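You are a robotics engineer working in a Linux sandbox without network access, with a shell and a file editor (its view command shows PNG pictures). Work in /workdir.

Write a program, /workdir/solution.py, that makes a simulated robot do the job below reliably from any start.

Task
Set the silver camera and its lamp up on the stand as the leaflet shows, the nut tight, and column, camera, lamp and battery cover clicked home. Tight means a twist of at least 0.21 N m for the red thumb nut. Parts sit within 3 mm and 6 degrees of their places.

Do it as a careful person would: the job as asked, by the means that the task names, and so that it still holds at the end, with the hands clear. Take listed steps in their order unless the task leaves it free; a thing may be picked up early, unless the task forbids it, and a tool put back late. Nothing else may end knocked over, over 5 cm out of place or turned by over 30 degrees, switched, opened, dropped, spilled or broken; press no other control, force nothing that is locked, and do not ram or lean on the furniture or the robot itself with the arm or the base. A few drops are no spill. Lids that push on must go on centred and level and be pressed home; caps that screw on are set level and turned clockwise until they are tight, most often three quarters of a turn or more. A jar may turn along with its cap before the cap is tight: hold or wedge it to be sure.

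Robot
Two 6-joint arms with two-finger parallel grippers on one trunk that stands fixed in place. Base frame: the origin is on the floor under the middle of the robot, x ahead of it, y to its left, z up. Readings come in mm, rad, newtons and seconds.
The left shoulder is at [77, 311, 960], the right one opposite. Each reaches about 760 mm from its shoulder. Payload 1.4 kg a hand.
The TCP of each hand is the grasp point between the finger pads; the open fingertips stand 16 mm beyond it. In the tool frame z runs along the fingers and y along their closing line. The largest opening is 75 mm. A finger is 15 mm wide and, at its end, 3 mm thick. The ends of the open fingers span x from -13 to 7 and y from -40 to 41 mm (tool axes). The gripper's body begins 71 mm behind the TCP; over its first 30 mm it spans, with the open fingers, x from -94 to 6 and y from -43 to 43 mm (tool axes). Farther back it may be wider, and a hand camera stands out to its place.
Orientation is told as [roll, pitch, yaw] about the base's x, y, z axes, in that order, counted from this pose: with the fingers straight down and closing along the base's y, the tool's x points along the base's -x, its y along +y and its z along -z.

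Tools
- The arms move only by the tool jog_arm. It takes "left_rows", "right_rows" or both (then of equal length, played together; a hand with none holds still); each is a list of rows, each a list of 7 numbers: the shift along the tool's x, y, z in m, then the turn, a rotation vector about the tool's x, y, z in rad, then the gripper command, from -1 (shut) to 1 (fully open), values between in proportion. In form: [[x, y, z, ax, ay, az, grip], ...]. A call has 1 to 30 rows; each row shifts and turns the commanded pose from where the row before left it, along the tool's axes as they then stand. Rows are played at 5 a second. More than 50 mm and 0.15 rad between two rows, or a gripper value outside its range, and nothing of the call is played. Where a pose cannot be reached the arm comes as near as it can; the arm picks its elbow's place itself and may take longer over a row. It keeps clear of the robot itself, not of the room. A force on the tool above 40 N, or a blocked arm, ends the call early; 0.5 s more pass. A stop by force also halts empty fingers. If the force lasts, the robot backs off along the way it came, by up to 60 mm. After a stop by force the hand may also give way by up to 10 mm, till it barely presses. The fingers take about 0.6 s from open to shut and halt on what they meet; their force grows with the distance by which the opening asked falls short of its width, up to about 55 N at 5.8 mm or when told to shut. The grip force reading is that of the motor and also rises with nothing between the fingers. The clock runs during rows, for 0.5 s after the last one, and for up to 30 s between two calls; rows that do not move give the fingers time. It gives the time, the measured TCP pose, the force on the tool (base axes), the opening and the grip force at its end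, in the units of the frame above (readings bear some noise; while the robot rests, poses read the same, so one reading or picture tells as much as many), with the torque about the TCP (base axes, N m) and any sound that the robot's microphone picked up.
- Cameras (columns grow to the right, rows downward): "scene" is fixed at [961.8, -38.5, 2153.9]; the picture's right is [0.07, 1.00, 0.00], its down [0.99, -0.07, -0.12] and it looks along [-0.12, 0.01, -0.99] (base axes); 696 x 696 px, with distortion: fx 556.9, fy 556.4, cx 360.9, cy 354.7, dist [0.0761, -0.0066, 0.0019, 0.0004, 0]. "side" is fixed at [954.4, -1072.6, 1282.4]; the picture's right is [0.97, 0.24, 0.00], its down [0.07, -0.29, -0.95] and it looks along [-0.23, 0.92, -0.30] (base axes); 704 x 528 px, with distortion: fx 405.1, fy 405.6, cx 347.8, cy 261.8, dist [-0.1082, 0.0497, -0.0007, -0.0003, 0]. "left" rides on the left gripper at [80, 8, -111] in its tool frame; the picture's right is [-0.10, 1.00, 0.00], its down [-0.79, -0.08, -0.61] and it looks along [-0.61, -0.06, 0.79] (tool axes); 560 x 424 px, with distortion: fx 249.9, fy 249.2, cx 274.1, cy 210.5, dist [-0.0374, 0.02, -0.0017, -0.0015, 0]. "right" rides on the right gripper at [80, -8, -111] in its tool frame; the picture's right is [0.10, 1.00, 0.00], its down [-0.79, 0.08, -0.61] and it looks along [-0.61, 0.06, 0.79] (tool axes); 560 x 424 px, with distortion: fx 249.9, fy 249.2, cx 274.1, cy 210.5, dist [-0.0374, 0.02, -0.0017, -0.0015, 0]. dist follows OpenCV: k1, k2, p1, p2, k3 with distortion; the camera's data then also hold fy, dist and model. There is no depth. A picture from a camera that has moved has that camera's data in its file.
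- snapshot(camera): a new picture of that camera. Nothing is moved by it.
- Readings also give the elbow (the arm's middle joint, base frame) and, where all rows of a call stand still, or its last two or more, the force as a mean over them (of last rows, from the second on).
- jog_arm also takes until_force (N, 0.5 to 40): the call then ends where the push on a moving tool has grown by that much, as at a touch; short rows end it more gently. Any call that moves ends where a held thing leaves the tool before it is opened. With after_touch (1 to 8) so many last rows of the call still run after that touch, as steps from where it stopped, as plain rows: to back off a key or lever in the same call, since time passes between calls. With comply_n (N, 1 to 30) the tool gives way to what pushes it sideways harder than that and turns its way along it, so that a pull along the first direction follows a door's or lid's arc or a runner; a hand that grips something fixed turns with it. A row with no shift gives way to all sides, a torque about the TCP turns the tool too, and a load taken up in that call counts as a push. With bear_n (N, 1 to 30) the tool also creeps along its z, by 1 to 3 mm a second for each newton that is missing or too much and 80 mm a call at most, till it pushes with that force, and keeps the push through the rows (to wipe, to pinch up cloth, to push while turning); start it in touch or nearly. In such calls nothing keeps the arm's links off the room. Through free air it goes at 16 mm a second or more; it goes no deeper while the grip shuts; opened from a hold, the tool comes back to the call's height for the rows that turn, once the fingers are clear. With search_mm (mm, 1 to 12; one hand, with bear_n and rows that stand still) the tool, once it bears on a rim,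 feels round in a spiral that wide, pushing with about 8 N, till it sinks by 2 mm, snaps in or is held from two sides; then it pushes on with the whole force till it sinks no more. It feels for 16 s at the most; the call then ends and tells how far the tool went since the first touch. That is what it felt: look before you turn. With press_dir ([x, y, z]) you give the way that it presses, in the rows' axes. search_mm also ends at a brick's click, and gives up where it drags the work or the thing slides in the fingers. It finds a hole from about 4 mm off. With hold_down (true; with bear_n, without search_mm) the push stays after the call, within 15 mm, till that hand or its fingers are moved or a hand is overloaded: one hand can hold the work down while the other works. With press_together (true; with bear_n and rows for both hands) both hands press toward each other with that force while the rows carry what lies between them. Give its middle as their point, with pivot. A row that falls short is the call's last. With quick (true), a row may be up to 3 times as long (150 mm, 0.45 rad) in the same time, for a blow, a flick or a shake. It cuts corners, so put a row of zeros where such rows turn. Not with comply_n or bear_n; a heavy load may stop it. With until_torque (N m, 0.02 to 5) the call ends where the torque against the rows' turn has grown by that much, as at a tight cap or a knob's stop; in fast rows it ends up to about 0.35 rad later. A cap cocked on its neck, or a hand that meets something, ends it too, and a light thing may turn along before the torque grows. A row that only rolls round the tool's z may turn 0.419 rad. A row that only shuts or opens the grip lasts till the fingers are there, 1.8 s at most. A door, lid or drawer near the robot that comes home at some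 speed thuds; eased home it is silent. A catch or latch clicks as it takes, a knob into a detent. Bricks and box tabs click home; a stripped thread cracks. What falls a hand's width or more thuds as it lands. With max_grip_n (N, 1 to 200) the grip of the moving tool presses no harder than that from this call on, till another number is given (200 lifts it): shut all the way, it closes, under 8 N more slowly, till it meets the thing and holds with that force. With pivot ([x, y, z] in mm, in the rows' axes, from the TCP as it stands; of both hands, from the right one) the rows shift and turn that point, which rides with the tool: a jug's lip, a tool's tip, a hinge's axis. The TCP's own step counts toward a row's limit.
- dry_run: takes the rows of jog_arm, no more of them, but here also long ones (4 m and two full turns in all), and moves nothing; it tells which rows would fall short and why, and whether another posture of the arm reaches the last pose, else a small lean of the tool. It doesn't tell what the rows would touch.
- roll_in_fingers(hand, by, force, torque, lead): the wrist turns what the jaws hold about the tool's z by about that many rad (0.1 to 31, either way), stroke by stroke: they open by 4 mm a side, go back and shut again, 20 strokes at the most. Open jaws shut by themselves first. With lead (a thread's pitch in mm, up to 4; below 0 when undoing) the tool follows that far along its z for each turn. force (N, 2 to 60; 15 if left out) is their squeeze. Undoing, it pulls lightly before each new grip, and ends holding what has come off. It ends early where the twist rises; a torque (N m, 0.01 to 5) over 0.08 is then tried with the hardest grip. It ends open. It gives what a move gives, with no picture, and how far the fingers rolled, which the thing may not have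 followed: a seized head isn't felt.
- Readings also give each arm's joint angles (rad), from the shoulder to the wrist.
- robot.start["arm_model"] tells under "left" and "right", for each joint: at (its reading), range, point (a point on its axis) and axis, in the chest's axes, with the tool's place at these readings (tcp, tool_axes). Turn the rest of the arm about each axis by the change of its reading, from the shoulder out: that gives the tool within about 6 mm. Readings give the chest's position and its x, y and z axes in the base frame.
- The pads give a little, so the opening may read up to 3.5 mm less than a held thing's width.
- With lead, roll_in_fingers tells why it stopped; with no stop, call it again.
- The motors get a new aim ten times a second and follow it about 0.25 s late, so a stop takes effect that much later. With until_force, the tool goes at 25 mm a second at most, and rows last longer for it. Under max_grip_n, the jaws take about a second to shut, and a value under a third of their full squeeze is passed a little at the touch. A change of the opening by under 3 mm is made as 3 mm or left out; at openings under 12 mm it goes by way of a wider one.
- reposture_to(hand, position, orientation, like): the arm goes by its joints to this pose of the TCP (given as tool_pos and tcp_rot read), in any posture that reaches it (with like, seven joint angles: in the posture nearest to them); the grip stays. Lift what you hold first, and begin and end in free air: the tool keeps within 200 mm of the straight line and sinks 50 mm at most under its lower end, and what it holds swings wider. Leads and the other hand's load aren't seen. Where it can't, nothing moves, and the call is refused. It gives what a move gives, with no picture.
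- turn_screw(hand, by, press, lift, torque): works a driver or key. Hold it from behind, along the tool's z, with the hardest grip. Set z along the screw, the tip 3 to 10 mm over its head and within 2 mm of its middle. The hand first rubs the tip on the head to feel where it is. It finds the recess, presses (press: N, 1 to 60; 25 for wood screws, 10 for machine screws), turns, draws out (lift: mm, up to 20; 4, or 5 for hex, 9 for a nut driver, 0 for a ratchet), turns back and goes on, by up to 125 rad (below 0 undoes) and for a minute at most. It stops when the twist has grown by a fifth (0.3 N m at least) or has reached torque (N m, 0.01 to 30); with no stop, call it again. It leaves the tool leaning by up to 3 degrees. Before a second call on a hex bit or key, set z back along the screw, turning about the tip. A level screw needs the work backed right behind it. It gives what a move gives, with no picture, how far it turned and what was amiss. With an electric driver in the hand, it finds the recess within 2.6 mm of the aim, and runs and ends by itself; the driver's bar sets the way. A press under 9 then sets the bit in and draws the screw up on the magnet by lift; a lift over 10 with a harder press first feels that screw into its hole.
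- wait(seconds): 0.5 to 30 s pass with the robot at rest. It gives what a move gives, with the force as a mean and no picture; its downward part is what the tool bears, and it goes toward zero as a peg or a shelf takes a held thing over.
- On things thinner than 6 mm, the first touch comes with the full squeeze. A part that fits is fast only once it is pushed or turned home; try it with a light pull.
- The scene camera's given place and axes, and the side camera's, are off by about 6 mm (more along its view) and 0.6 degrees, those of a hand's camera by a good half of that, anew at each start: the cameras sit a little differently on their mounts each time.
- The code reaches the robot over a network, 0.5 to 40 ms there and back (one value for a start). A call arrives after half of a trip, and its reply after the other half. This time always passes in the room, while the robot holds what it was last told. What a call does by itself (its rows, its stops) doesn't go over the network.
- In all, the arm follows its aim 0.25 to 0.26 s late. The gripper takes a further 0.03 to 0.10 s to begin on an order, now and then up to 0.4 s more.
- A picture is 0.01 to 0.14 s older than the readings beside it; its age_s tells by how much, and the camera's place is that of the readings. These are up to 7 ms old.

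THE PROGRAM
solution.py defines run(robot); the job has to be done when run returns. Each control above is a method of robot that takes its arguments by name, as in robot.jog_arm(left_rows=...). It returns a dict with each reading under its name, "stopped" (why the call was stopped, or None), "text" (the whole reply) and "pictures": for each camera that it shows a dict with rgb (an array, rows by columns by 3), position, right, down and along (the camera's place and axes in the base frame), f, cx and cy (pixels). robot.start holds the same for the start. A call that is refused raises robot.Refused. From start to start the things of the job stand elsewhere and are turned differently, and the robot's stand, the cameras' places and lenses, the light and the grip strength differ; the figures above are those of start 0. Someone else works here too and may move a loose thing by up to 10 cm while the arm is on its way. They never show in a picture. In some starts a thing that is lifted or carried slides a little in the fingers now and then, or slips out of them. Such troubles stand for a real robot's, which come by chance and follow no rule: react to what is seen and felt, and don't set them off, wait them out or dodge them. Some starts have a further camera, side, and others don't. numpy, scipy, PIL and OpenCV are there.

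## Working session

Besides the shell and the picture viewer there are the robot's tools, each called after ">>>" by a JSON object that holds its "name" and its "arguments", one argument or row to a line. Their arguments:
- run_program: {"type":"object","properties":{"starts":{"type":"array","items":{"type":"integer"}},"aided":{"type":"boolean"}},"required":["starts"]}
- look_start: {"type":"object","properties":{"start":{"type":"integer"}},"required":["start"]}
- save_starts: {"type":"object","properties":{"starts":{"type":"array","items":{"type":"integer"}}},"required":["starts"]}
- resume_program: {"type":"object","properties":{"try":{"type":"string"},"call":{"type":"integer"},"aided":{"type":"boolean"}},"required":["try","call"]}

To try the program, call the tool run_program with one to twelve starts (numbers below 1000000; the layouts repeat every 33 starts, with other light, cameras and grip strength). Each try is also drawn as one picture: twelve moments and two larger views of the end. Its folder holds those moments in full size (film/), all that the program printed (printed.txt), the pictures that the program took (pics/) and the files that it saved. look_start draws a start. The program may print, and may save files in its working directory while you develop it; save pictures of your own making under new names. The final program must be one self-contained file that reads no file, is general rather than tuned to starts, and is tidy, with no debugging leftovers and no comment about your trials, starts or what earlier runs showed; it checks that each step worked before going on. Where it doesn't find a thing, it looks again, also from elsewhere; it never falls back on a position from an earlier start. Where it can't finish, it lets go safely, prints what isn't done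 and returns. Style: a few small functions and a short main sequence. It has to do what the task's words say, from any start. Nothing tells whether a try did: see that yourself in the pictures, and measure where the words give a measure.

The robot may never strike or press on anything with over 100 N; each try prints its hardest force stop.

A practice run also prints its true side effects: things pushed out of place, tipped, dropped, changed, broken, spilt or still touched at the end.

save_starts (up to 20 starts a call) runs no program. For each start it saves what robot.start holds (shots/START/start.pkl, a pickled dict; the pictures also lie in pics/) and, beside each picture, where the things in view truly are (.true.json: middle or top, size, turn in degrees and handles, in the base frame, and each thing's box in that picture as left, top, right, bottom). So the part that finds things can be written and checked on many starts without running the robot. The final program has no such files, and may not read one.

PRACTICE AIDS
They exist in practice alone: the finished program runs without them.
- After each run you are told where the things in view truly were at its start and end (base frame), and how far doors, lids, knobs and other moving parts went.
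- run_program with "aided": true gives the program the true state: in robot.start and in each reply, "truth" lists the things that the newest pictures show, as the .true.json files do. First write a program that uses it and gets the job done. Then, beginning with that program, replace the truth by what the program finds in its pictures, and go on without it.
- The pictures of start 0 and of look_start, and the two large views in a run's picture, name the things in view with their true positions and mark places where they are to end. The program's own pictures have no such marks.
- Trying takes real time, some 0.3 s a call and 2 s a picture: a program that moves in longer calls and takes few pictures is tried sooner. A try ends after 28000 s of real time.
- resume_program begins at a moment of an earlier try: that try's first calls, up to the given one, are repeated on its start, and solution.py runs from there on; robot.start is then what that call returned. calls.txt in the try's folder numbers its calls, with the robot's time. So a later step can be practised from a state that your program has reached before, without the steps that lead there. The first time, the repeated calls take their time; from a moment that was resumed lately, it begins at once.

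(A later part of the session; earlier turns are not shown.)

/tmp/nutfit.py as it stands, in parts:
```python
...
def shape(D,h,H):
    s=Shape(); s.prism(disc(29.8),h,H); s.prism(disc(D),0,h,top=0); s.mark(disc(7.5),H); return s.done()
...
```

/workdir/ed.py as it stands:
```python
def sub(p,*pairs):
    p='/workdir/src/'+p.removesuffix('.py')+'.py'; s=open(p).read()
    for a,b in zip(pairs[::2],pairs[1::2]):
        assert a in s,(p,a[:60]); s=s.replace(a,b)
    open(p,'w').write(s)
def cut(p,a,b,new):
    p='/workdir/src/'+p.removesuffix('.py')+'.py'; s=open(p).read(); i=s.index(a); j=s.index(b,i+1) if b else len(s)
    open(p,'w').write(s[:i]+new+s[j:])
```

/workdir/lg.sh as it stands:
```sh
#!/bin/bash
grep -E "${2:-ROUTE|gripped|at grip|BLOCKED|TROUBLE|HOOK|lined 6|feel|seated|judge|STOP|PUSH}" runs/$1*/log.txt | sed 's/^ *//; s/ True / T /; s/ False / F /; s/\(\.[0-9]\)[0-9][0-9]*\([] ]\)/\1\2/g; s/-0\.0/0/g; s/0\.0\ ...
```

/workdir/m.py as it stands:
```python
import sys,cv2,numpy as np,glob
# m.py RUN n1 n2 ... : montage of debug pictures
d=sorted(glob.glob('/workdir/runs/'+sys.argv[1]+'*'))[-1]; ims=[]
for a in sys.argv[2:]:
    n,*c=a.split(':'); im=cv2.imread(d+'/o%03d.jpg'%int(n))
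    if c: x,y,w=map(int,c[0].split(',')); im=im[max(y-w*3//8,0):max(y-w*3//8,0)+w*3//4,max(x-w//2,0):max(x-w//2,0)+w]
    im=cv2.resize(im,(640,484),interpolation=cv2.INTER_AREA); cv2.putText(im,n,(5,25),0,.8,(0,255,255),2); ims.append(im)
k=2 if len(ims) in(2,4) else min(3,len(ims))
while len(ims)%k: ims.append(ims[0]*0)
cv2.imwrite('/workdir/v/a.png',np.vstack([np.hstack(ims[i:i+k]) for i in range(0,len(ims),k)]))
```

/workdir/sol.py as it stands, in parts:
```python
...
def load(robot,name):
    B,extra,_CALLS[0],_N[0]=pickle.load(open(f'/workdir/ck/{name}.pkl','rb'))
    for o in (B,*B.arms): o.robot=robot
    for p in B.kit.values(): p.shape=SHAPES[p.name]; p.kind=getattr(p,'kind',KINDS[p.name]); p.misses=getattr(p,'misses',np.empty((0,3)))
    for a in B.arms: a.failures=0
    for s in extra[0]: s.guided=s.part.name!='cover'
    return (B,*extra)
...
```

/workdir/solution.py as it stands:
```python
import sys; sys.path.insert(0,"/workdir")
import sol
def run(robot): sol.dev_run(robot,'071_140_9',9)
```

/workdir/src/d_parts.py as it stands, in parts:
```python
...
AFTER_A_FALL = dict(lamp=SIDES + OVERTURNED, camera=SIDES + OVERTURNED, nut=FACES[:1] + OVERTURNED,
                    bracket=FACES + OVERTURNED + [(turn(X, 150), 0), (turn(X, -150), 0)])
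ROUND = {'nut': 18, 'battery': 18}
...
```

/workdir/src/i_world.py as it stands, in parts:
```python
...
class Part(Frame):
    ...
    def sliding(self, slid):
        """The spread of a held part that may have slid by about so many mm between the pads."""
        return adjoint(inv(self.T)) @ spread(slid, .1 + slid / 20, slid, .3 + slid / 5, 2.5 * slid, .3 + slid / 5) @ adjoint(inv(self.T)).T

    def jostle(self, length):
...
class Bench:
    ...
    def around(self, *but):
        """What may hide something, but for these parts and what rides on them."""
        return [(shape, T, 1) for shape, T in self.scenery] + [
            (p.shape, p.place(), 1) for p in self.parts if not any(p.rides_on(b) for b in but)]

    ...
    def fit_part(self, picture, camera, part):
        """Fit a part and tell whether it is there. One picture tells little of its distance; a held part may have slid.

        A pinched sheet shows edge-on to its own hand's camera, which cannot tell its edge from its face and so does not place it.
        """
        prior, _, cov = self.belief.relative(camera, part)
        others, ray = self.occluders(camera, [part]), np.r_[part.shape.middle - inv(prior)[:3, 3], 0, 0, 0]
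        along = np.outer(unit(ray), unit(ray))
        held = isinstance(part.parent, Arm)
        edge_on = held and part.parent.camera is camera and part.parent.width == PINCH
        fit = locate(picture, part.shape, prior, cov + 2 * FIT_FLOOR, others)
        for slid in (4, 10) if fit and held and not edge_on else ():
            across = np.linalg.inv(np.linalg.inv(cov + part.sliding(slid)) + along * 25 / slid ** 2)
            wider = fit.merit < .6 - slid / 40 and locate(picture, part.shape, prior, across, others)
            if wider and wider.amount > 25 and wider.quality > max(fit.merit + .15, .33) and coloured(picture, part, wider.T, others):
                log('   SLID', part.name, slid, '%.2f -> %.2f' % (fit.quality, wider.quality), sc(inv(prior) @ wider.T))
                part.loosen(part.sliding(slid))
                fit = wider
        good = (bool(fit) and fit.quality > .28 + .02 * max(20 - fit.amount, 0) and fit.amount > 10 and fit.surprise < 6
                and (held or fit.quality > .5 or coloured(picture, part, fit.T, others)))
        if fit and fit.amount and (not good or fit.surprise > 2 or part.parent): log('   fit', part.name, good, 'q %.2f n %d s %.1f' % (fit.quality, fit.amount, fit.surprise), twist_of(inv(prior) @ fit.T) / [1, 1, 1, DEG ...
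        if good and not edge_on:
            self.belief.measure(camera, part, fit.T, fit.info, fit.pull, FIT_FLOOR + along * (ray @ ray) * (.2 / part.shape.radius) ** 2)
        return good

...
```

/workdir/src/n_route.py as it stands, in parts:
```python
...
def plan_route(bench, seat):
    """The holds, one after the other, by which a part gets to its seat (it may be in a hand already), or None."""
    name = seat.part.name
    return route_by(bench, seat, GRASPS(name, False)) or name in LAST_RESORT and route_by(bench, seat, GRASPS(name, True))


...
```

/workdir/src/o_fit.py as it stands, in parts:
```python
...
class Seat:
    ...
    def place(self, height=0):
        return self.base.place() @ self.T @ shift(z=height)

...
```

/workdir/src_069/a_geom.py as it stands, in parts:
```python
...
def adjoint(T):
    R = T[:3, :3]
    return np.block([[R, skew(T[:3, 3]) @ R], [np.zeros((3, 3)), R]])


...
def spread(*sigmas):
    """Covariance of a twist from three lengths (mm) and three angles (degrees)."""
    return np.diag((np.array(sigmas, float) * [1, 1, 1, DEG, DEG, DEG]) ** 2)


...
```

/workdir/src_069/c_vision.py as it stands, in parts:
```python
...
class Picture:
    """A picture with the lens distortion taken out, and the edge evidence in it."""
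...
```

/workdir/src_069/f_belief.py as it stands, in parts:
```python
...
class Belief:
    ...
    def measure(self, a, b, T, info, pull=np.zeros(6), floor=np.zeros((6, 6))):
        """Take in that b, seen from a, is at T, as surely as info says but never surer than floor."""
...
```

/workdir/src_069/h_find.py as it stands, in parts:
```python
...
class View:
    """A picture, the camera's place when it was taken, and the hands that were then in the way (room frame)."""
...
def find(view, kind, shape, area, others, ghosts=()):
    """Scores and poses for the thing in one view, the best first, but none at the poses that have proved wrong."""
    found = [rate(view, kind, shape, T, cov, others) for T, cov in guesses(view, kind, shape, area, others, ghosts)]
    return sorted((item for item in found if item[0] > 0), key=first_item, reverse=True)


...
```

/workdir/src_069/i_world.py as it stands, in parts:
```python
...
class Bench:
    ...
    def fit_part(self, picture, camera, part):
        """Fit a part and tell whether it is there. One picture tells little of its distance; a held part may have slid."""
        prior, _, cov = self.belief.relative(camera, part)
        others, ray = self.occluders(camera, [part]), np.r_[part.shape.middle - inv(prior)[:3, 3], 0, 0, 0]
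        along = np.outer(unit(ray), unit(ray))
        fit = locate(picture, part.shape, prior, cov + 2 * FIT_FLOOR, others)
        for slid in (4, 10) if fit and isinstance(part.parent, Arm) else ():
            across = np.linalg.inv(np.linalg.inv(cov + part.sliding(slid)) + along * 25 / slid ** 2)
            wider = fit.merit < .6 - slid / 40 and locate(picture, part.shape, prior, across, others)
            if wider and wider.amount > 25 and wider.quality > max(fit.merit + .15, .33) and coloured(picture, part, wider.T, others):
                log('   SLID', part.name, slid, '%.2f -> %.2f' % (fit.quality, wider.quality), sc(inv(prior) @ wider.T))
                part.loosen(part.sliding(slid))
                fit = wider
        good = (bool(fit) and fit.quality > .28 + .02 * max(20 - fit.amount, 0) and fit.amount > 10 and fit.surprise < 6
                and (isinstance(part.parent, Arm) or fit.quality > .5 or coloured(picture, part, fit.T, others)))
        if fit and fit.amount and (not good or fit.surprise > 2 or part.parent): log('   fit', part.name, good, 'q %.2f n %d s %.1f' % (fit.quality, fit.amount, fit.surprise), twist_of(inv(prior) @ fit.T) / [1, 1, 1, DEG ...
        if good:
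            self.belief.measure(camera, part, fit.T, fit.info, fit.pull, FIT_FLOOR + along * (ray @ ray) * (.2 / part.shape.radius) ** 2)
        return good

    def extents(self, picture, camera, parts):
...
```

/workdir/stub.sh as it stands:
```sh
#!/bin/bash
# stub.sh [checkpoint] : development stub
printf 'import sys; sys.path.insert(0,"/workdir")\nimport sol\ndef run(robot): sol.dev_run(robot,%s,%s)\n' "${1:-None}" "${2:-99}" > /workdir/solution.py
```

```bash
cd /workdir && W=200 ./lg.sh 077_start140; cat > HOOK <<'E'
g=GRASPS('diffuser',False); g.cost=g.cost-3*(g.width==3)
E
```

```text
ROUTE diffuser 1.0 right 21 [0 3.0 86.0] [0 0.9 -0.5]
at grip 18 [0.2 -0.8 -0.5 -0.1 0.2 0.2] [0.2 0.5 -0.5]
gripped diffuser 21.0 53.6 [1.1 0.2 0.4]
HOOK failures
ROUTE diffuser 2.5 right 21 [-0.2 1.3 84.8] [0 0.9 -0.5] left 64 [0 0 35.0] [0 -0.6 0.8] right 21 [0 3.0 86.0] [0 -0.8 -0.6]
at grip 22 [-1.3 -0.5 -0.8 0.2 -0.1 0.1] [-3.6 2.6 -0.7]
gripped diffuser 63.0 50.7 [-3.5 3.3 0.6]
at grip 14 [1.0 -1.0 0.6 0.3 0.3 0.6] [-3.9 -0.4 -0.4]
gripped diffuser 21.0 50.7 [-3.0 -0.3 0.7]
lined 60.7 [0.1 0.2 59.3 0.3 -0.2 -0.3] [0.2 0.2 0.2]
seated diffuser [True, True] [-0.5 0.1 1.1 0.1 -0.3 -0.1]
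```

>>> {"name": "resume_program", "arguments": {
  "try": "runs/071_start140",
  "call": 778
}}

```text
start 140: the program ran to its end; ended at 1433 s after 148 calls; force stops 0; side effects: none; picture: runs/078_start140/film.png
truly, at the start (base frame, mm): photo stand foot middle [511.0, 58.0, 782.0], turned -80.0 degrees; camera bracket middle [368.0, 78.0, 782.0], turned -94.0 degrees; green battery middle [582.0, -73.0, 785.0], turned 56.0 degrees; green battery middle [366.0, -298.0, 785.0], turned -147.0 degrees; amber filter middle [405.0, -130.0, 807.0], turned -90.0 degrees; white diffuser middle [408.0, -220.0, 816.0], turned -90.0 degrees; square column middle [486.0, -115.0, 831.0], turned -90.0 degrees; red thumb nut middle [394.0, 252.0, 768.0], turned 117.0 degrees; silver camera middle [537.0, 244.0, 790.0], turned -90.0 degrees; black photo lamp middle [468.0, 281.0, 795.0], turned -97.0 degrees; blue battery cover middle [354.0, 329.0, 766.0], turned 85.0 degrees; blue washing bowl middle [540.0, -430.0, 801.0], turned 0.0 degrees; camera parts holder middle [441.0, -175.0, 771.0], turned -90.0 degrees; photo stand leaflet middle [605.0, 528.0, 893.0], turned -48.0 degrees
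truly, at the end (base frame, mm): photo stand foot middle [511.0, 58.0, 782.0], turned -80.0 degrees; camera bracket middle [511.0, 58.0, 891.0], turned -80.0 degrees; amber filter middle [501.0, -4.0, 938.0], turned -80.0 degrees; white diffuser middle [493.0, -6.0, 946.0], turned -80.0 degrees; square column middle [511.0, 58.0, 837.0], turned -80.0 degrees; red thumb nut middle [511.0, 58.0, 900.0], turned 11.0 degrees; silver camera middle [537.0, 244.0, 790.0], turned -90.0 degrees; black photo lamp middle [512.0, -2.0, 926.0], turned -80.0 degrees; blue battery cover middle [521.0, -1.0, 968.0], turned -80.0 degrees; camera parts holder middle [441.0, -175.0, 771.0], turned -90.0 degrees; blue washing bowl middle [540.0, -430.0, 801.0], turned 0.0 degrees; bracket rest middle [368.0, 78.0, 767.0], turned -94.0 degrees; photo stand leaflet middle [605.0, 528.0, 893.0], turned -48.0 degrees
Trouble: the diffuser does not go in.
```

```bash
cd /workdir && ./lg.sh 078_start140 "ROUTE|gripped|TROUBLE|lined 6|feel|seated|fit diffuser|watch"
```

```text
ROUTE diffuser -0.4 left 3 [3.0 0 88.0] [0.9 0 -0.4]
fit diffuser T q 0.6 n 111 s 0.2 [0.1 0 0 0 0.1 0]
fit diffuser T q 0.8 n 118 s 0.7 [0 0 0 -0.1 0 -0.3]
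gripped diffuser 2.1 54.0 [-3.5 4.8 1.4]
fit diffuser T q 0.7 n 128 s 0.4 [-1.4 0.1 0.1 0.1 0.8 -0.2]
fit diffuser T q 0.5 n 120 s 3.4 [3.5 2.2 0 1.0 -1.8 -2.0]
watch 589 seen 0.8 across 0.7 [-112.4 -118.5 -62.9]
fit diffuser T q 0.5 n 181 s 1.8 [-1.5 1.2 2.1 -0.1 0.5 -0.5]
fit diffuser T q 0.7 n 128 s 0.6 [-0.1 0.1 0.1 0.1 0 0.1]
fit diffuser T q 0.5 n 198 s 1.0 [-0.5 1.1 0.6 0.3 -0.1 -0.2]
fit diffuser T q 0.6 n 128 s 1.0 [0 -0.5 -0.1 -0.1 0 0.2]
lined 60.7 [-0.4 0 60.8 0.3 0.2 -0.3] [0.4 0.7 0.4]
feel 0 [3.6 1.9 58.3 -0.2 -0.3 -0.1] [-5.1 1.7 2.6]
fit diffuser T q 0.6 n 196 s 1.1 [-0.1 0.9 1.0 0.1 -0.1 0]
fit diffuser T q 0.7 n 127 s 1.7 [0.1 -0.9 -0.2 -0.2 -0.1 0.2]
lined 60.7 [-0.1 0 61.0 -0.1 0.2 0] [0.4 0.6 0.4]
feel 0 [3.6 1.8 58.7 0.4 -0.4 -0.3] [-5.2 2.6 2.1]
watch 587 seen 0.8 across 0.7 [-112.5 -118.5 -62.9]
fit diffuser T q 0.6 n 185 s 0.9 [-0.2 -0.2 0.7 -0.2 0.2 0.2]
fit diffuser T q 0.7 n 128 s 1.4 [0 -0.6 -0.2 0 0 0.1]
fit diffuser T q 0.5 n 200 s 0.8 [-0.5 0.7 0 0.1 -0.1 0]
fit diffuser T q 0.6 n 128 s 1.7 [0.1 -0.9 -0.2 -0.2 -0.1 0.1]
lined 60.7 [0.7 0.8 60.6 0.8 -0.3 -0.7] [0.4 0.6 0.4]
fit diffuser T q 0.5 n 208 s 1.0 [-0.4 0.5 0.6 -0.1 -0.2 0.1]
fit diffuser T q 0.6 n 128 s 2.1 [0.1 -1.0 -0.3 -0.2 -0.1 0.2]
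lined 60.7 [-0.3 -0.8 59.6 -0.2 -0.2 0] [0.6 0.9 0.7]
feel 0 [1.5 0.6 58.9 0.5 -0.5 -0.4] [-4.6 1.8 2.1]
feel 1 [0.6 1.5 58.7 0.4 -0.3 -0.2] [-3.0 0.7 3.0]
feel 2 [0.9 2.2 59.0 0.5 -0.4 -0.2] [1.6 -1.3 5.7]
fit diffuser T q 0.5 n 198 s 1.1 [-0.5 -0.7 -0.2 -0.1 0.1 0]
fit diffuser T q 0.7 n 128 s 2.6 [0.2 -1.2 -0.3 -0.3 -0.1 0.1]
feel 3 [0.7 0.3 58.4 0.2 -0.3 -0.2] [4.4 -1.1 6.0]
feel 4 [0.1 1.4 58.0 0.3 -0.4 -0.1] [2.7 -0.7 8.0]
feel 5 [1.0 2.0 59.0 0.6 -0.5 -0.1] [-1.2 1.0 5.2]
TROUBLE the diffuser does not go in call 882
fit diffuser T q 0.7 n 129 s 2.1 [1.0 -1.3 -0.9 -0.4 -0.8 0.3]
ROUTE diffuser 3.4 left 3 [3.6 -0.5 86.4] [0.9 0 -0.4]
fit diffuser T q 0.6 n 122 s 3.0 [7.6 0.8 0.2 -0.1 -4.1 -1.0]
watch 588 seen 0.4 across 0.8 [-119.1 -102.8 -15.0]
fit diffuser T q 0.6 n 189 s 1.5 [2.0 -1.0 -0.3 -0.7 -0.8 0.9]
```

```bash
cd /workdir && rm -f HOOK && cat > t31.py <<'E'
import sol,glob,sys,io,contextlib,multiprocessing as mp
from sol import *
sol.log=lambda *a:None
def one(f):
    n=f[3:-4]
    try:
        B,seats,k=load(None,n); seat=seats[k-1]
        r=plan_route(B,seat); return n,seat.part.name,[(h.arm.side[0],int(h.width)) for h in r]
    except Exception as e: return n,'ERR',repr(e)[:40]
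fs=sorted(glob.glob('ck/0[5-7]*_[89].pkl'))[-110:]
with mp.Pool(4) as p: R=p.map(one,fs)
import collections
print(collections.Counter((r[1],str(r[2])) for r in R))
E
time python t31.py 2>&1 | tail -3
```

```text
Counter({('diffuser', "[('r', 21)]"): 48, ('filter', "[('r', 21)]"): 46, ('filter', "[('r', 21), ('l', 64), ('r', 21)]"): 5, ('diffuser', "[('l', 3)]"): 4, ('diffuser', "[('r', 3)]"): 3, ('filter', "[('l', 21)]"): 2, ('filter', "[('r', 64), ('l', 21)]"): 2})
real	0m29.046s
user	0m55.027s
sys	0m0.503s
```

```bash
cd /workdir && python - <<'E'
from ed import *
sub('i_world',
'''        """The spread of a held part that may have slid by about so many mm between the pads."""
        return adjoint(inv(self.T)) @ spread(slid, .1 + slid / 20, slid, .3 + slid / 5, 2.5 * slid, .3 + slid / 5) @ adjoint(inv(self.T)).T
''','''        """The spread of a held part that may have slid by about so many mm between the pads. A pinched sheet keeps to their plane."""
        give = (.3 + slid / 5) * (.15 if self.parent.width == PINCH else 1)
        return adjoint(inv(self.T)) @ spread(slid, .3 * give, slid, give, 2.5 * slid, give) @ adjoint(inv(self.T)).T
''',
"A pinched sheet shows edge-on to its own hand's camera, which cannot tell its edge from its face and so does not place it.",
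"A pinched sheet shows edge-on to its own hand's camera, which so tells nothing of how it lies in its plane.",
"""        if good and not edge_on:
            self.belief.measure(camera, part, fit.T, fit.info, fit.pull, FIT_FLOOR + along * (ray @ ray) * (.2 / part.shape.radius) ** 2)
""","""        if good:
            unseen = along * (ray @ ray) * (.2 / part.shape.radius) ** 2 + edge_on * spread(20, 0, 20, 0, 20, 0)
            self.belief.measure(camera, part, fit.T, fit.info, fit.pull, FIT_FLOOR + unseen)
""")
E
cat > HOOK <<'E'
g=GRASPS('diffuser',False); g.cost=g.cost-3*(g.width==3)
E
grep -h "CHECKPOINT.*_9 " runs/065_start11[56]/log.txt runs/058_start8[37]/log.txt
```

```text
CHECKPOINT 065_115_9 call 807
CHECKPOINT 065_116_9 call 860
CHECKPOINT 058_83_9 call 757
CHECKPOINT 058_87_9 call 848
```

>>> {"name": "resume_program", "arguments": {
  "try": "runs/071_start140",
  "call": 778
}}

```text
start 140: the program ran to its end; ended at 1340 s after 63 calls; force stops 0; side effects: none; picture: runs/079_start140/film.png
truly, at the start (base frame, mm): photo stand foot middle [511.0, 58.0, 782.0], turned -80.0 degrees; camera bracket middle [368.0, 78.0, 782.0], turned -94.0 degrees; green battery middle [582.0, -73.0, 785.0], turned 56.0 degrees; green battery middle [366.0, -298.0, 785.0], turned -147.0 degrees; amber filter middle [405.0, -130.0, 807.0], turned -90.0 degrees; white diffuser middle [408.0, -220.0, 816.0], turned -90.0 degrees; square column middle [486.0, -115.0, 831.0], turned -90.0 degrees; red thumb nut middle [394.0, 252.0, 768.0], turned 117.0 degrees; silver camera middle [537.0, 244.0, 790.0], turned -90.0 degrees; black photo lamp middle [468.0, 281.0, 795.0], turned -97.0 degrees; blue battery cover middle [354.0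, 329.0, 766.0], turned 85.0 degrees; blue washing bowl middle [540.0, -430.0, 801.0], turned 0.0 degrees; camera parts holder middle [441.0, -175.0, 771.0], turned -90.0 degrees; photo stand leaflet middle [605.0, 528.0, 893.0], turned -48.0 degrees
truly, at the end (base frame, mm): photo stand foot middle [511.0, 58.0, 782.0], turned -80.0 degrees; camera bracket middle [511.0, 58.0, 891.0], turned -80.0 degrees; amber filter middle [501.0, -4.0, 938.0], turned -80.0 degrees; white diffuser middle [493.0, -6.0, 946.0], turned -80.0 degrees; square column middle [511.0, 58.0, 837.0], turned -80.0 degrees; red thumb nut middle [511.0, 58.0, 900.0], turned 10.0 degrees; silver camera middle [537.0, 244.0, 790.0], turned -90.0 degrees; black photo lamp middle [512.0, -2.0, 926.0], turned -80.0 degrees; blue battery cover middle [521.0, -1.0, 968.0], turned -80.0 degrees; camera parts holder middle [441.0, -175.0, 771.0], turned -90.0 degrees; blue washing bowl middle [540.0, -430.0, 801.0], turned 0.0 degrees; bracket rest middle [368.0, 78.0, 767.0], turned -94.0 degrees; photo stand leaflet middle [605.0, 528.0, 893.0], turned -48.0 degrees
```

```bash
cd /workdir && ./lg.sh 079_start140 "ROUTE|gripped|TROUBLE|lined 6|feel|seated|fit diffuser|watch"
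```

```text
ROUTE diffuser -0.4 left 3 [3.0 0 88.0] [0.9 0 -0.4]
fit diffuser T q 0.6 n 107 s 0.5 [0.1 -0.2 0 0.1 0.2 -0.5]
fit diffuser T q 0.8 n 118 s 0.9 [0 0 0.1 -0.2 1.1 -0.1]
gripped diffuser 2.1 54.0 [-3.6 5.4 1.1]
fit diffuser T q 0.6 n 128 s 0.7 [-0.1 0 -0.1 0.1 -0.2 0]
fit diffuser T q 0.7 n 128 s 0.8 [-0.8 0 -0.5 0.1 0 0]
watch 588 seen 0.8 across 0.7 [-112.4 -118.5 -62.9]
fit diffuser T q 0.6 n 178 s 2.1 [-1.3 1.3 2.9 0.1 -0.8 -0.1]
fit diffuser T q 0.6 n 129 s 0.3 [0 0 0 0 0 0]
fit diffuser T q 0.5 n 189 s 1.9 [-1.3 1.8 0.4 0.2 0 0]
fit diffuser T q 0.6 n 129 s 0.3 [0 0 0 0 0 0]
lined 60.7 [0.1 0.6 61.5 -0.7 -0.2 0.3] [0.4 0.4 0.4]
feel 0 [-1.7 -1.4 39.7 -0.7 1.3 -0.1] [-5.4 -0.1 -1.7]
fit diffuser T q 0.5 n 125 s 1.6 [-0.8 0.5 1.8 -0.3 -0.3 1.6]
fit diffuser T q 0.4 n 58 s 1.1 [0.2 -0.1 -0.2 0.3 0 -0.1]
seated diffuser [True, True] [-0.3 0.1 1.5 0.1 -0.2 1.5]
```

```bash
cd /workdir && ./stub.sh "'065_%d_9'%sol.start_no()" 9
```

```text
(no output)
```

>>> {"name": "resume_program", "arguments": {
  "try": "runs/065_start115",
  "call": 807
}}

```text
start 115: the program ran to its end; ended at 1457 s after 68 calls; force stops 0; side effects: none; picture: runs/080_start115/film.png
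truly, at the start (base frame, mm): photo stand foot middle [437.0, 20.0, 782.0], turned -85.0 degrees; camera bracket middle [276.0, -1.0, 782.0], turned -87.0 degrees; green battery middle [357.0, -127.0, 785.0], turned -30.0 degrees; green battery middle [320.0, -130.0, 785.0], turned -104.0 degrees; amber filter middle [269.0, -215.0, 807.0], turned -90.0 degrees; white diffuser middle [271.0, -305.0, 816.0], turned -90.0 degrees; square column middle [350.0, -200.0, 831.0], turned -90.0 degrees; red thumb nut middle [365.0, 145.0, 768.0], turned -91.0 degrees; silver camera middle [463.0, 193.0, 790.0], turned -85.0 degrees; black photo lamp middle [395.0, 235.0, 795.0], turned -93.0 degrees; blue battery cover middle [281.0, 199.0, 766.0], turned -115.0 degrees; camera parts holder middle [305.0, -260.0, 771.0], turned -90.0 degrees; bracket rest middle [279.0, 17.0, 767.0], turned -93.0 degrees; photo stand leaflet middle [505.0, 478.0, 893.0], turned -48.0 degrees; glass cake dome middle [670.0, -130.0, 862.0], turned 0.0 degrees; blue washing bowl middle [440.0, -480.0, 801.0], turned 0.0 degrees
truly, at the end (base frame, mm): photo stand foot middle [437.0, 20.0, 782.0], turned -85.0 degrees; camera bracket middle [437.0, 21.0, 891.0], turned -84.0 degrees; green battery middle [445.0, -54.0, 944.0], turned -158.0 degrees; amber filter middle [423.0, -41.0, 938.0], turned -84.0 degrees; white diffuser middle [415.0, -42.0, 946.0], turned -84.0 degrees; square column middle [437.0, 20.0, 837.0], turned -86.0 degrees; red thumb nut middle [437.0, 20.0, 900.0], turned 138.0 degrees; silver camera middle [463.0, 193.0, 790.0], turned -85.0 degrees; black photo lamp middle [435.0, -40.0, 926.0], turned -84.0 degrees; blue battery cover middle [443.0, -39.0, 968.0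], turned 96.0 degrees; camera parts holder middle [305.0, -260.0, 771.0], turned -90.0 degrees; photo stand leaflet middle [505.0, 478.0, 893.0], turned -48.0 degrees; blue washing bowl middle [440.0, -480.0, 801.0], turned 0.0 degrees; bracket rest middle [279.0, 17.0, 767.0], turned -93.0 degrees
```

>>> {"name": "resume_program", "arguments": {
  "try": "runs/065_start116",
  "call": 860
}}

```text
start 116: the program ran to its end; ended at 1469 s after 59 calls; force stops 0; side effects: none; picture: runs/081_start116/film.png
truly, at the start (base frame, mm): photo stand foot middle [502.0, 100.0, 782.0], turned -94.0 degrees; camera bracket middle [381.0, 107.0, 782.0], turned -91.0 degrees; green battery middle [338.0, -127.0, 785.0], turned 168.0 degrees; green battery middle [572.0, -132.0, 785.0], turned 111.0 degrees; amber filter middle [410.0, -97.0, 807.0], turned -79.0 degrees; white diffuser middle [430.0, -185.0, 816.0], turned -79.0 degrees; square column middle [486.0, -67.0, 831.0], turned -79.0 degrees; red thumb nut middle [401.0, 247.0, 768.0], turned -73.0 degrees; silver camera middle [545.0, 278.0, 782.0], turned 56.0 degrees; black photo lamp middle [379.0, 332.0, 795.0], turned -107.0 degrees; blue battery cover middle [349.0, 434.0, 766.0], turned -63.0 degrees; bracket rest middle [381.0, 107.0, 767.0], turned -91.0 degrees; blue washing bowl middle [540.0, -380.0, 801.0], turned 0.0 degrees; camera parts holder middle [454.0, -135.0, 771.0], turned -79.0 degrees
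truly, at the end (base frame, mm): photo stand foot middle [502.0, 100.0, 782.0], turned -94.0 degrees; camera bracket middle [502.0, 100.0, 891.0], turned -92.0 degrees; green battery middle [501.0, 55.0, 944.0], turned -104.0 degrees; green battery middle [499.0, 26.0, 944.0], turned 170.0 degrees; amber filter middle [480.0, 42.0, 938.0], turned -92.0 degrees; white diffuser middle [472.0, 42.0, 946.0], turned -93.0 degrees; square column middle [502.0, 100.0, 837.0], turned -94.0 degrees; red thumb nut middle [502.0, 100.0, 900.0], turned -151.0 degrees; silver camera middle [545.0, 278.0, 782.0], turned 56.0 degrees; black photo lamp middle [491.0, 41.0, 926.0], turned -92.0 degrees; blue battery cover middle [500.0, 40.0, 968.0], turned -92.0 degrees; blue washing bowl middle [540.0, -380.0, 801.0], turned 0.0 degrees; bracket rest middle [380.0, 107.0, 767.0], turned -91.0 degrees; camera parts holder middle [454.0, -135.0, 771.0], turned -79.0 degrees
```

```bash
cd /workdir && for r in 080 081; do ./lg.sh $r "ROUTE|gripped|TROUBLE|lined 6|feel|seated|fit diffuser|watch"; echo; done
```

```text
ROUTE diffuser -0.4 left 3 [3.0 0 88.0] [0.8 0 -0.6]
fit diffuser T q 0.6 n 137 s 0.4 [0 -0.1 0.1 0 0 -0.3]
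fit diffuser T q 0.7 n 111 s 0.5 [0 0 0 -0.1 -0.1 0]
gripped diffuser 2.0 56.6 [1.6 -1.5 1.2]
fit diffuser T q 0.6 n 124 s 0.6 [-0.8 -0.2 0.1 0 0.5 0]
fit diffuser T q 0.6 n 125 s 0.5 [0 -0.1 0.2 0 0 0]
watch 463 seen 0.6 across 0.9 [-177.2 -72.8 -49.7]
fit diffuser T q 0.7 n 229 s 1.9 [-0.6 0.8 0.9 -0.2 0.1 0]
fit diffuser T q 0.7 n 124 s 0.5 [0 0 -0.1 0 0 0]
fit diffuser T q 0.6 n 235 s 1.1 [0.9 0.3 0.4 -0.1 -0.1 0.1]
fit diffuser T q 0.6 n 125 s 0.5 [0 0 -0.2 0 0 0]
lined 60.7 [0.6 -0.1 59.5 -0.7 0.1 0.7] [0.2 0.2 0.2]
fit diffuser T q 0.5 n 158 s 1.3 [-0.5 0.7 0.8 -0.7 -0.5 0.7]
fit diffuser T q 0.7 n 67 s 1.6 [0 -0.3 -0.1 0.6 0.2 -0.5]
seated diffuser [True, True] [-0.3 0 0.6 0 -0.3 0.1]

ROUTE diffuser -0.4 left 3 [3.0 0 88.0] [0.9 0 -0.4]
fit diffuser T q 0.6 n 98 s 0.5 [0 -0.3 0 0.1 1.0 -0.2]
fit diffuser T q 0.8 n 109 s 0.2 [0 0 0 0 0 0]
gripped diffuser 2.1 51.0 [-4.7 4.3 1.1]
fit diffuser T q 0.6 n 129 s 0.5 [0 0 0 0 -0.1 0]
fit diffuser T q 0.6 n 129 s 0.6 [0.2 0 0.1 0.1 -0.5 0]
watch 553 seen 0.6 across 0.6 [-113.5 -112.9 -41.8]
fit diffuser T q 0.5 n 192 s 1.3 [0.1 -0.1 2.3 -0.1 -0.9 0.1]
fit diffuser T q 0.6 n 128 s 0.4 [0 0 0 0 0 0]
fit diffuser T q 0.5 n 212 s 1.3 [-0.8 0.3 0.3 -0.2 -0.2 0.2]
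fit diffuser T q 0.5 n 128 s 0.3 [0 0 0 0 0 0]
lined 60.7 [-0.5 -0.1 59.6 0 -0.2 -0.3] [0.3 0.3 0.3]
fit diffuser T q 0.5 n 131 s 0.8 [-0.1 -0.4 1.1 0.1 -0.1 -0.1]
fit diffuser T q 0.4 n 54 s 0.5 [0 0.2 0 0 0 0]
seated diffuser [True, True] [-0.2 -0.1 1.1 0.2 -0.1 -0.1]
```

```bash
cd /workdir && rm -f HOOK; awk '/==== STEP 1 /{f=1} /==== STEP 2 /{f=0} f' runs/071_start139/log.txt | grep -E "ROUTE|gripped|at grip|BLOCKED|TROUBLE|judge bracket|STOP|PUSH|pic " | sed 's/^ *//; s/\(\.[0-9]\)[0-9][0-9]*\([] ]\)/\1\2/g; s/-0\.0/0/g' | cut -c1-150 | awk '/^pic/{p=$2; next} {print p, $0}' | head -40; grep "judge bracket" runs/071_start139/log.txt | head -2
```

```text
 ROUTE bracket 0.00
 PUSH bracket [('-1.7', [-32.0, -2.0, 0.0]), ('-1.3', [-49.0, -3.0, 0.0]), ('-1.2', [-32.0, -2.0, 0.0])]
o020 at grip 14 [0.2 -0.7 0.6 0.0 0.0 -0.9] [-2.2 4.0 -0.9]
o020 TROUBLE the bracket cannot be brought to its place as it lay call 110
o024 judge bracket 4 best 10 298/0.6 298/0.6 297/0.6 [582.9 363.2 779.9]
o024 ROUTE bracket 0.00
o024 PUSH bracket []
o024 TROUBLE the bracket cannot be brought to its place as it lay call 126
o028 judge bracket 4 best 5 280/0.7 279/0.7 275/0.7 [607.6 341.7 776.0]
o028 ROUTE bracket 0.00
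o028 PUSH bracket []
o028 TROUBLE the bracket cannot be brought to its place as it lay call 141
o032 judge bracket 4 best 9 331/0.7 329/0.7 324/0.7 [599.1 348.5 778.1]
o033 ROUTE bracket 0.00
o033 PUSH bracket []
o033 TROUBLE the bracket cannot be brought to its place as it lay call 159
o037 judge bracket 4 best 9 332/0.7 331/0.7 324/0.7 [599.6 348.5 778.7]
o038 ROUTE bracket 0.00
o038 PUSH bracket []
o038 TROUBLE the bracket cannot be brought to its place as it lay call 177
o043 judge bracket 4 best 8 482/0.6 245/0.6 232/0.5 [348.1 26.2 760.2]
o043 ROUTE bracket 1.1 right 36 [0.0 0.0 9.0] [-0.6 0.0 -0.8]
o045 at grip 16 [1.2 0.9 0.4 -0.2 0.3 0.2] [-2.4 -3.5 0.8]
o045 gripped bracket 35.0 54.3 [-3.3 -3.4 1.5]
   judge bracket 4 best 1 401/0.57 310/0.48 268/0.50 [359.0 27.9 772.4]
   judge bracket 4 best 10 298/0.68 298/0.68 297/0.67 [582.9 363.2 779.9]
```

```bash
cd /workdir && rm -f v/a.png; python m.py 071_start139 21 25 29 43; sed -n 1,59p src/m_survey.py; sed -n 60,150p src/h_find.py; awk '/call 110/{f=1} /call 126/{f=0} f' runs/071_start139/log.txt | grep -v -E "fit |group|settled" | cut -c1-170 | head -20
```

```text
# ---------------------------------------------------------------- the survey

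WORK_AREA, ROOM_AREA = np.array([220, 760, -520, 560]), np.array([250, 950, -750, 750])
CELLS = np.array(list(itertools.product(range(280, 700, 50), range(-450, 480, 50), [TABLE + 12])), float)
VIEWPOINTS = np.array([shift(x, y, z) @ turn(Z, azimuth) @ turn(Y, -tilt) @ FINGERS_DOWN for x, y, z, azimuth, tilt in
                       RANDOM.uniform([230, -450, 870, -130, -25], [650, 450, 1010, 130, 60], (4000, 5))])
UNSEEN_THINGS = block(100, 2000, -1500, 1500, 0, TABLE + 60)
CONVINCING, PASSABLE = .46, .28
FINDABLE = ('foot', 'holder', 'bracket', 'lamp', 'camera', 'cover', 'nut', 'battery')


def overhead(bench):
    picture = bench.snapshot('scene')
    bench.fit_group(picture, bench.scene, SURE)
    return View(picture, bench.scene.place(), bench.hands())


def find_scenery(bench):
    """Find the large things that only stand in the way."""
    view, bench.scenery = overhead(bench), []
    for name in BYSTANDERS:
        bench.scenery += [(SHAPES[name], T) for score, T in find(view, KINDS[name], SHAPES[name], ROOM_AREA, bench.around())[:1] if score > .3]


def look_for(bench, view, parts, area, least):
    """Search a view for parts, the large ones first, and note roughly where they are."""
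    for large in (True, False):
        wanted = {p: bench.whole(p) for p in parts if (p.shape.radius > 80) == large}
        others = bench.around(*wanted)
        for part, (score, T) in find_all(view, wanted, area, others, least).items():
            log('   found', part.name, '%.2f' % score, T[:3, 3])
            shape, old = wanted[part], part.place()
            if part.known == MISSING or score > .1 + max(rate(view, part.kind, shape, old, lying(part.name, shape, old, 3, 2), others)[0], .2):
                part.lay(T, ROUGH)


def look_again(bench, part, views, ghosts):
    """Search all views so far once more for a part, but not at the poses where it was wrongly taken to be."""
    shape, others = bench.whole(part), bench.around(part)
    offers = [offer for view in views for offer in find(view, part.kind, shape, view.near(WORK_AREA), others, ghosts)[:1]]
    score, T = max(offers, key=first_item, default=(0, None))
    if score > .25:
        log('   found', part.name, '%.2f' % score, T[:3, 3], 'again')
        part.lay(T, ROUGH)


def worth(point, eyes):
    """How much eyes at these places would learn about something at the point."""
    rays = eyes - point
    return np.minimum(230 ** 2 / (rays ** 2).sum(-1), 1.3) * np.interp(unit(rays)[..., 2], [.25, .5, .88, .97], [0, 1, 1, .6])


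def novelty(point, eyes, views):
    """What is left of their worth after the given views."""
    left = np.ones(len(eyes))
    for view in views:
        left *= 1 - min(worth(point, view.eye), 1) * np.exp(6 * (unit(eyes - point) @ unit(view.eye - point) - 1))
    return left

    middle = adjoint(inv(T) @ pose(apply(T, shape.middle), T[:3, :3] if name == 'bracket' else None))
    return middle @ spread(length, length, *tilt, degrees) @ middle.T


def resting(shape, tilt):
    """The pose of a tilted shape that touches the table, its middle above the origin."""
    T = tilt @ pose(-core(shape).mean(0))
    return shift(z=TABLE - apply(T, shape.corners)[:, 2].min()) @ T


def overlaps(name, shape, T, others):
    """Whether a thing would be inside or on top of another; only the bracket may lie on top."""
    points = apply(T, core(shape))
    if name != 'bracket':
        points = np.array([points * [1, 1, 0] + Z * z for z in np.arange(TABLE + 4, points[:, 2].max() + 4, 4)])
    return any((other.gap(apply(inv(place), points.reshape(-1, 3))) < -2.5).reshape(-1, 24).any(0).sum() > 3 for other, place, _ in others)


def guesses(view, kind, shape, area, others, ghosts, count=18):
    """Poses on the table, within the area (x0, x1, y0, y1), at which colour and edges suggest the thing."""
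    name, picture, found = kind.name, view.picture, []
    distance = np.linalg.norm(view.eye - np.r_[np.clip(view.eye[:2], area[::2], area[1::2]), TABLE])
    pixel = distance / picture.K[0, 0]
    blur = np.clip(round(shape.radius / pixel / 14), 1, 6)
    step = 1.4 * blur * pixel
    places = np.mgrid[area[0]:area[1] + 1:step, area[2]:area[3] + 1:step, :1].reshape(3, -1).T
    span = int(3.5 * shape.radius / pixel)
    likeness = np.minimum(cv2.blur(picture.tone(kind.tone), (3 * blur, 3 * blur)), cv2.blur(picture.tone('wood'), (span, span)))
    for tilt, height in kind.rests:
        rest = shift(z=height) @ resting(shape, tilt)
        middles = places + apply(rest, core(shape).mean(0))
        likely = picture.pick(likeness, view.pixels(middles)) > .2
        for T in ghosts:
            likely &= np.linalg.norm((middles - apply(T, shape.middle))[:, :2], axis=1) > 12 + shape.radius / 4
        likely[likely] = view.shows(middles[likely], others)
        round_one = not kind.period or name in ROUND and abs(tilt[2, 2]) > .9
        for yaw in [0] if round_one else np.arange(0, kind.period, min(step / shape.radius / DEG, 12)):
            poses = np.tile(turn(Z, yaw) @ rest, (likely.sum(), 1, 1))
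            poses[:, :3, 3] += places[likely]
            found.append(poses.astype(np.float32))
    poses = np.concatenate(found)
    seen = view.T.astype(np.float32) @ poses
    colour = np.concatenate([colour_match(picture, shape, kind.tone, some) for some in np.array_split(seen, len(seen) // 20000 + 1)])
    order = np.flatnonzero(colour > .5)
    for samples, keep in ((72, 8000), (240, 2000)):
        edges = [edge_match(picture, shape, seen[some], blur, samples) for some in np.array_split(order, len(order) // 4000 + 1)]
        order = order[np.argsort(-np.concatenate(edges) * colour[order])[:keep]]
    best, corners = [], carry(poses[order], core(shape)[:16:3])
    while len(order) and len(best) < count:
        T = pose(poses[order[0], :3, 3], Rotation.from_matrix(poses[order[0], :3, :3]).as_matrix())
        crowd = sum(np.linalg.norm(apply(T, shape.middle) - apply(other, shape.middle)) < shape.radius / 2 for other in best)
        if crowd < 7 and not overlaps(name, shape, T, others):
            best.append(T)
        apart = np.linalg.norm(corners - corners[0], axis=2).max(1) > 2.5 * step
        order, corners = order[apart], corners[apart]
    return [(T, lying(name, shape, T, .6 * step, .6 * step / shape.radius / DEG)) for T in best]


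def showing(view, shape, fit):
    """Next to 1 if a fit rests on most of the shape's outline, less if much of it is hidden."""
    return min(fit.amount / Outline(view.picture, shape, fit.T).weight.sum() + .3, 1)


def rate(view, kind, shape, T, cov, others):
    """The score and the pose of the thing's best fit near T."""
    fit = view.locate(shape, T, cov, others)
    if not (fit and fit.amount):
        return 0, T
    return fit.merit * showing(view, shape, fit) * colour_match(view.picture, shape, kind.tone, fit.T[None])[0], inv(view.T) @ fit.T


def find(view, kind, shape, area, others, ghosts=()):
    """Scores and poses for the thing in one view, the best first, but none at the poses that have proved wrong."""
    found = [rate(view, kind, shape, T, cov, others) for T, cov in guesses(view, kind, shape, area, others, ghosts)]
    return sorted((item for item in found if item[0] > 0), key=first_item, reverse=True)


def find_all(view, wanted, area, others, least):
    """Find several things, given as shapes by part; where two claim one place, the better match gets it."""
    found, offers, others = {}, {}, list(others)
    while len(found) < len(wanted):
        for part in wanted.keys() - found.keys() - offers.keys():
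            offers[part] = (find(view, part.kind, wanted[part], area, others) + [(0, None)])[0]
        part = max(offers, key=lambda part: offers[part][0])
        if offers[part][0] < least:
            break
        found[part] = offers.pop(part)
        others.append((wanted[part], found[part][1], 1))
        offers = {p: (score, T) for p, (score, T) in offers.items()
                  if T is None or not overlaps(p.name, wanted[p], T, others[-1:]) and view.shows(apply(T, core(wanted[p])), others[-1:]).mean() > .8}
    return found
TROUBLE the bracket cannot be brought to its place as it lay call 110
   go left 22 [75]
   found bracket 0.70 [596.7 335.3 778.4]
   go left 22 [66]
  pic o021 call 117
   go left 22 [56]
  pic o022 call 120
   go left 21 [23]
  pic o023 call 123
   go left 22 [31]
```

View /workdir/v/a.png

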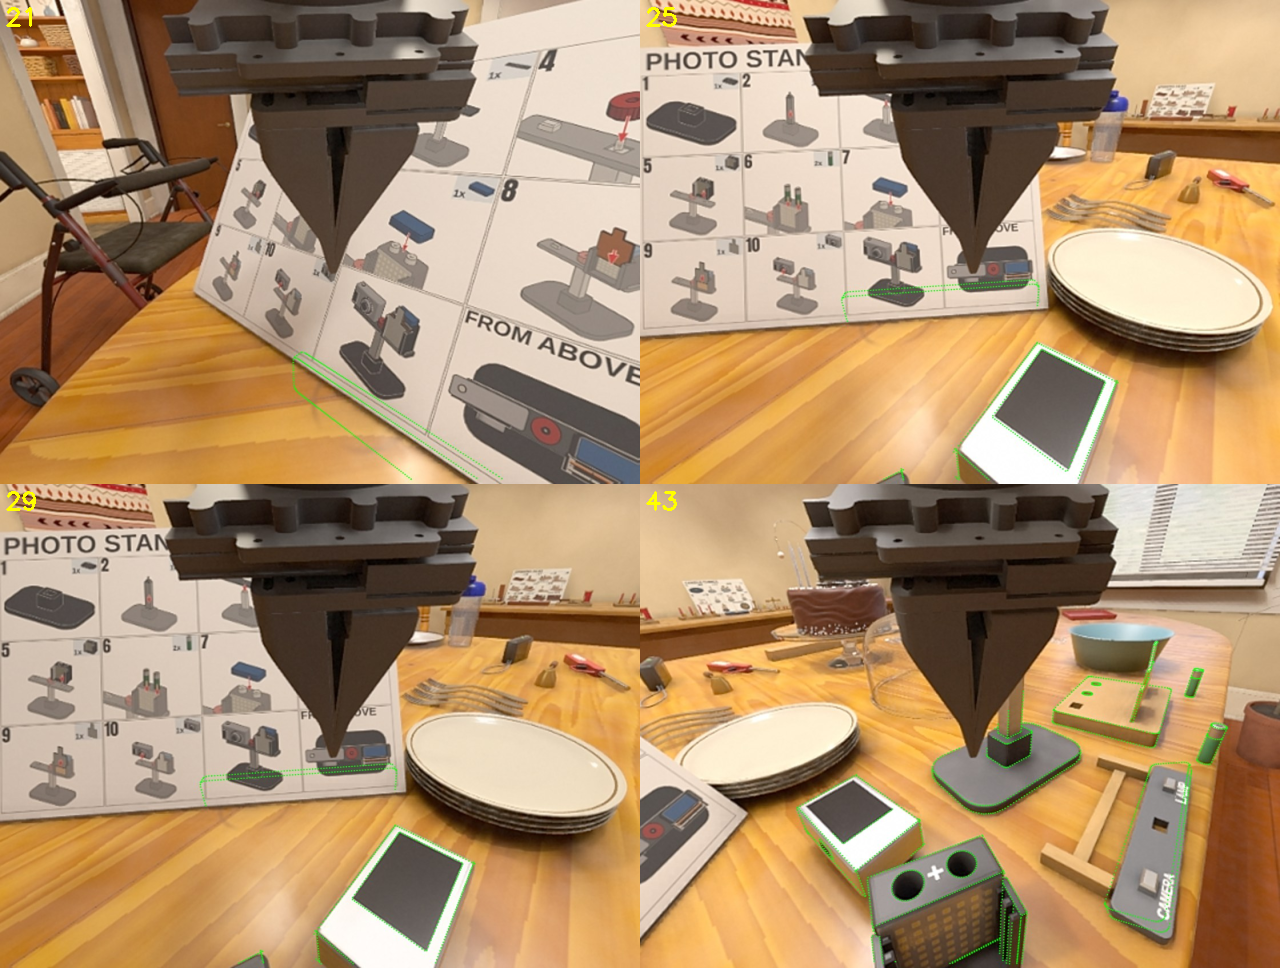

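```bash
cd /workdir && python - <<'E'
from ed import *
sub('d_parts',"bracket=FACES + OVERTURNED + [","bracket=OVERTURNED + [")
E
cat > t32.py <<'E'
import sol,glob,json,sys
from sol import *
from PIL import Image
sol.log=lambda *a:None
def pic(f):
    d=json.load(open(f.replace('.png','.json'))); d['rgb']=np.array(Image.open(f).convert('RGB')); return Picture(d)
for ck in sorted(glob.glob('ck/071_*_1.pkl'))+sorted(glob.glob('ck/067_*_1.pkl'))+sorted(glob.glob('ck/066_*_1.pkl')):
    n=ck[3:-4]; run,start,_=n.split('_')
    B,seats,k=load(None,n); p=B.kit['bracket']
    p.kind=p.kind._replace(rests=KINDS['bracket'].rests+AFTER_A_FALL['bracket'])
    fs=sorted(glob.glob(f'runs/{run}_start{start}/pics/*_scene.png'),key=lambda f:int(f.split('/')[-1].split('_')[0]))
    f=fs[3] if start=='139' else fs[2]
    v=View(pic(f),B.scene.place(),[])
    r=find(v,p.kind,p.shape,WORK_AREA,B.around(p))
    far=[(round(s,2),T[:2,3].round().tolist()) for s,T in r if np.linalg.norm(T[:3,3]-p.place()[:3,3])>120][:1]
    print(n,f.split('/')[-1],'best %.2f'%r[0][0],'%.0f mm'%np.linalg.norm(r[0][1][:3,3]-p.place()[:3,3]),'far',far)
E
python t32.py 2>&1 | tail -20; rm -f v/a.png; python - <<'E'
import cv2,numpy as np
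ims=[cv2.imread(f'/workdir/runs/069_start139/pics/{n}_left.png') for n in (203,214,229)]
cv2.imwrite('/workdir/v/a.png',cv2.resize(np.hstack(ims),None,fx=.7,fy=.7,interpolation=cv2.INTER_AREA))
E
```

```text
071_139_1 139_scene.png best 0.68 11 mm far [(np.float64(0.5), [596.0, 357.0])]
071_140_1 008_scene.png best 0.61 3 mm far [(np.float64(0.56), [607.0, 406.0])]
071_141_1 008_scene.png best 0.72 4 mm far [(np.float64(0.58), [630.0, 357.0])]
071_142_1 008_scene.png best 0.66 3 mm far [(np.float64(0.64), [618.0, 245.0])]
071_143_1 008_scene.png best 0.65 3 mm far [(np.float64(0.49), [631.0, 247.0])]
071_144_1 008_scene.png best 0.61 14 mm far [(np.float64(0.54), [499.0, 491.0])]
067_119_1 008_scene.png best 0.83 2 mm far [(np.float64(0.52), [591.0, 362.0])]
067_123_1 008_scene.png best 0.64 17 mm far [(np.float64(0.23), [609.0, 322.0])]
067_124_1 008_scene.png best 0.66 6 mm far [(np.float64(0.52), [606.0, 404.0])]
067_125_1 008_scene.png best 0.66 3 mm far [(np.float64(0.49), [606.0, 346.0])]
067_126_1 008_scene.png best 0.67 7 mm far [(np.float64(0.51), [472.0, 499.0])]
067_127_1 008_scene.png best 0.72 7 mm far [(np.float64(0.49), [563.0, 246.0])]
066_117_1 008_scene.png best 0.68 11 mm far [(np.float64(0.48), [584.0, 397.0])]
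066_118_1 008_scene.png best 0.66 3 mm far [(np.float64(0.49), [627.0, 381.0])]
066_119_1 008_scene.png best 0.79 9 mm far [(np.float64(0.52), [592.0, 362.0])]
066_120_1 008_scene.png best 0.65 3 mm far [(np.float64(0.49), [487.0, 516.0])]
066_121_1 008_scene.png best 0.62 3 mm far [(np.float64(0.52), [492.0, 374.0])]
066_122_1 008_scene.png best 0.78 1 mm far [(np.float64(0.53), [550.0, 452.0])]
```

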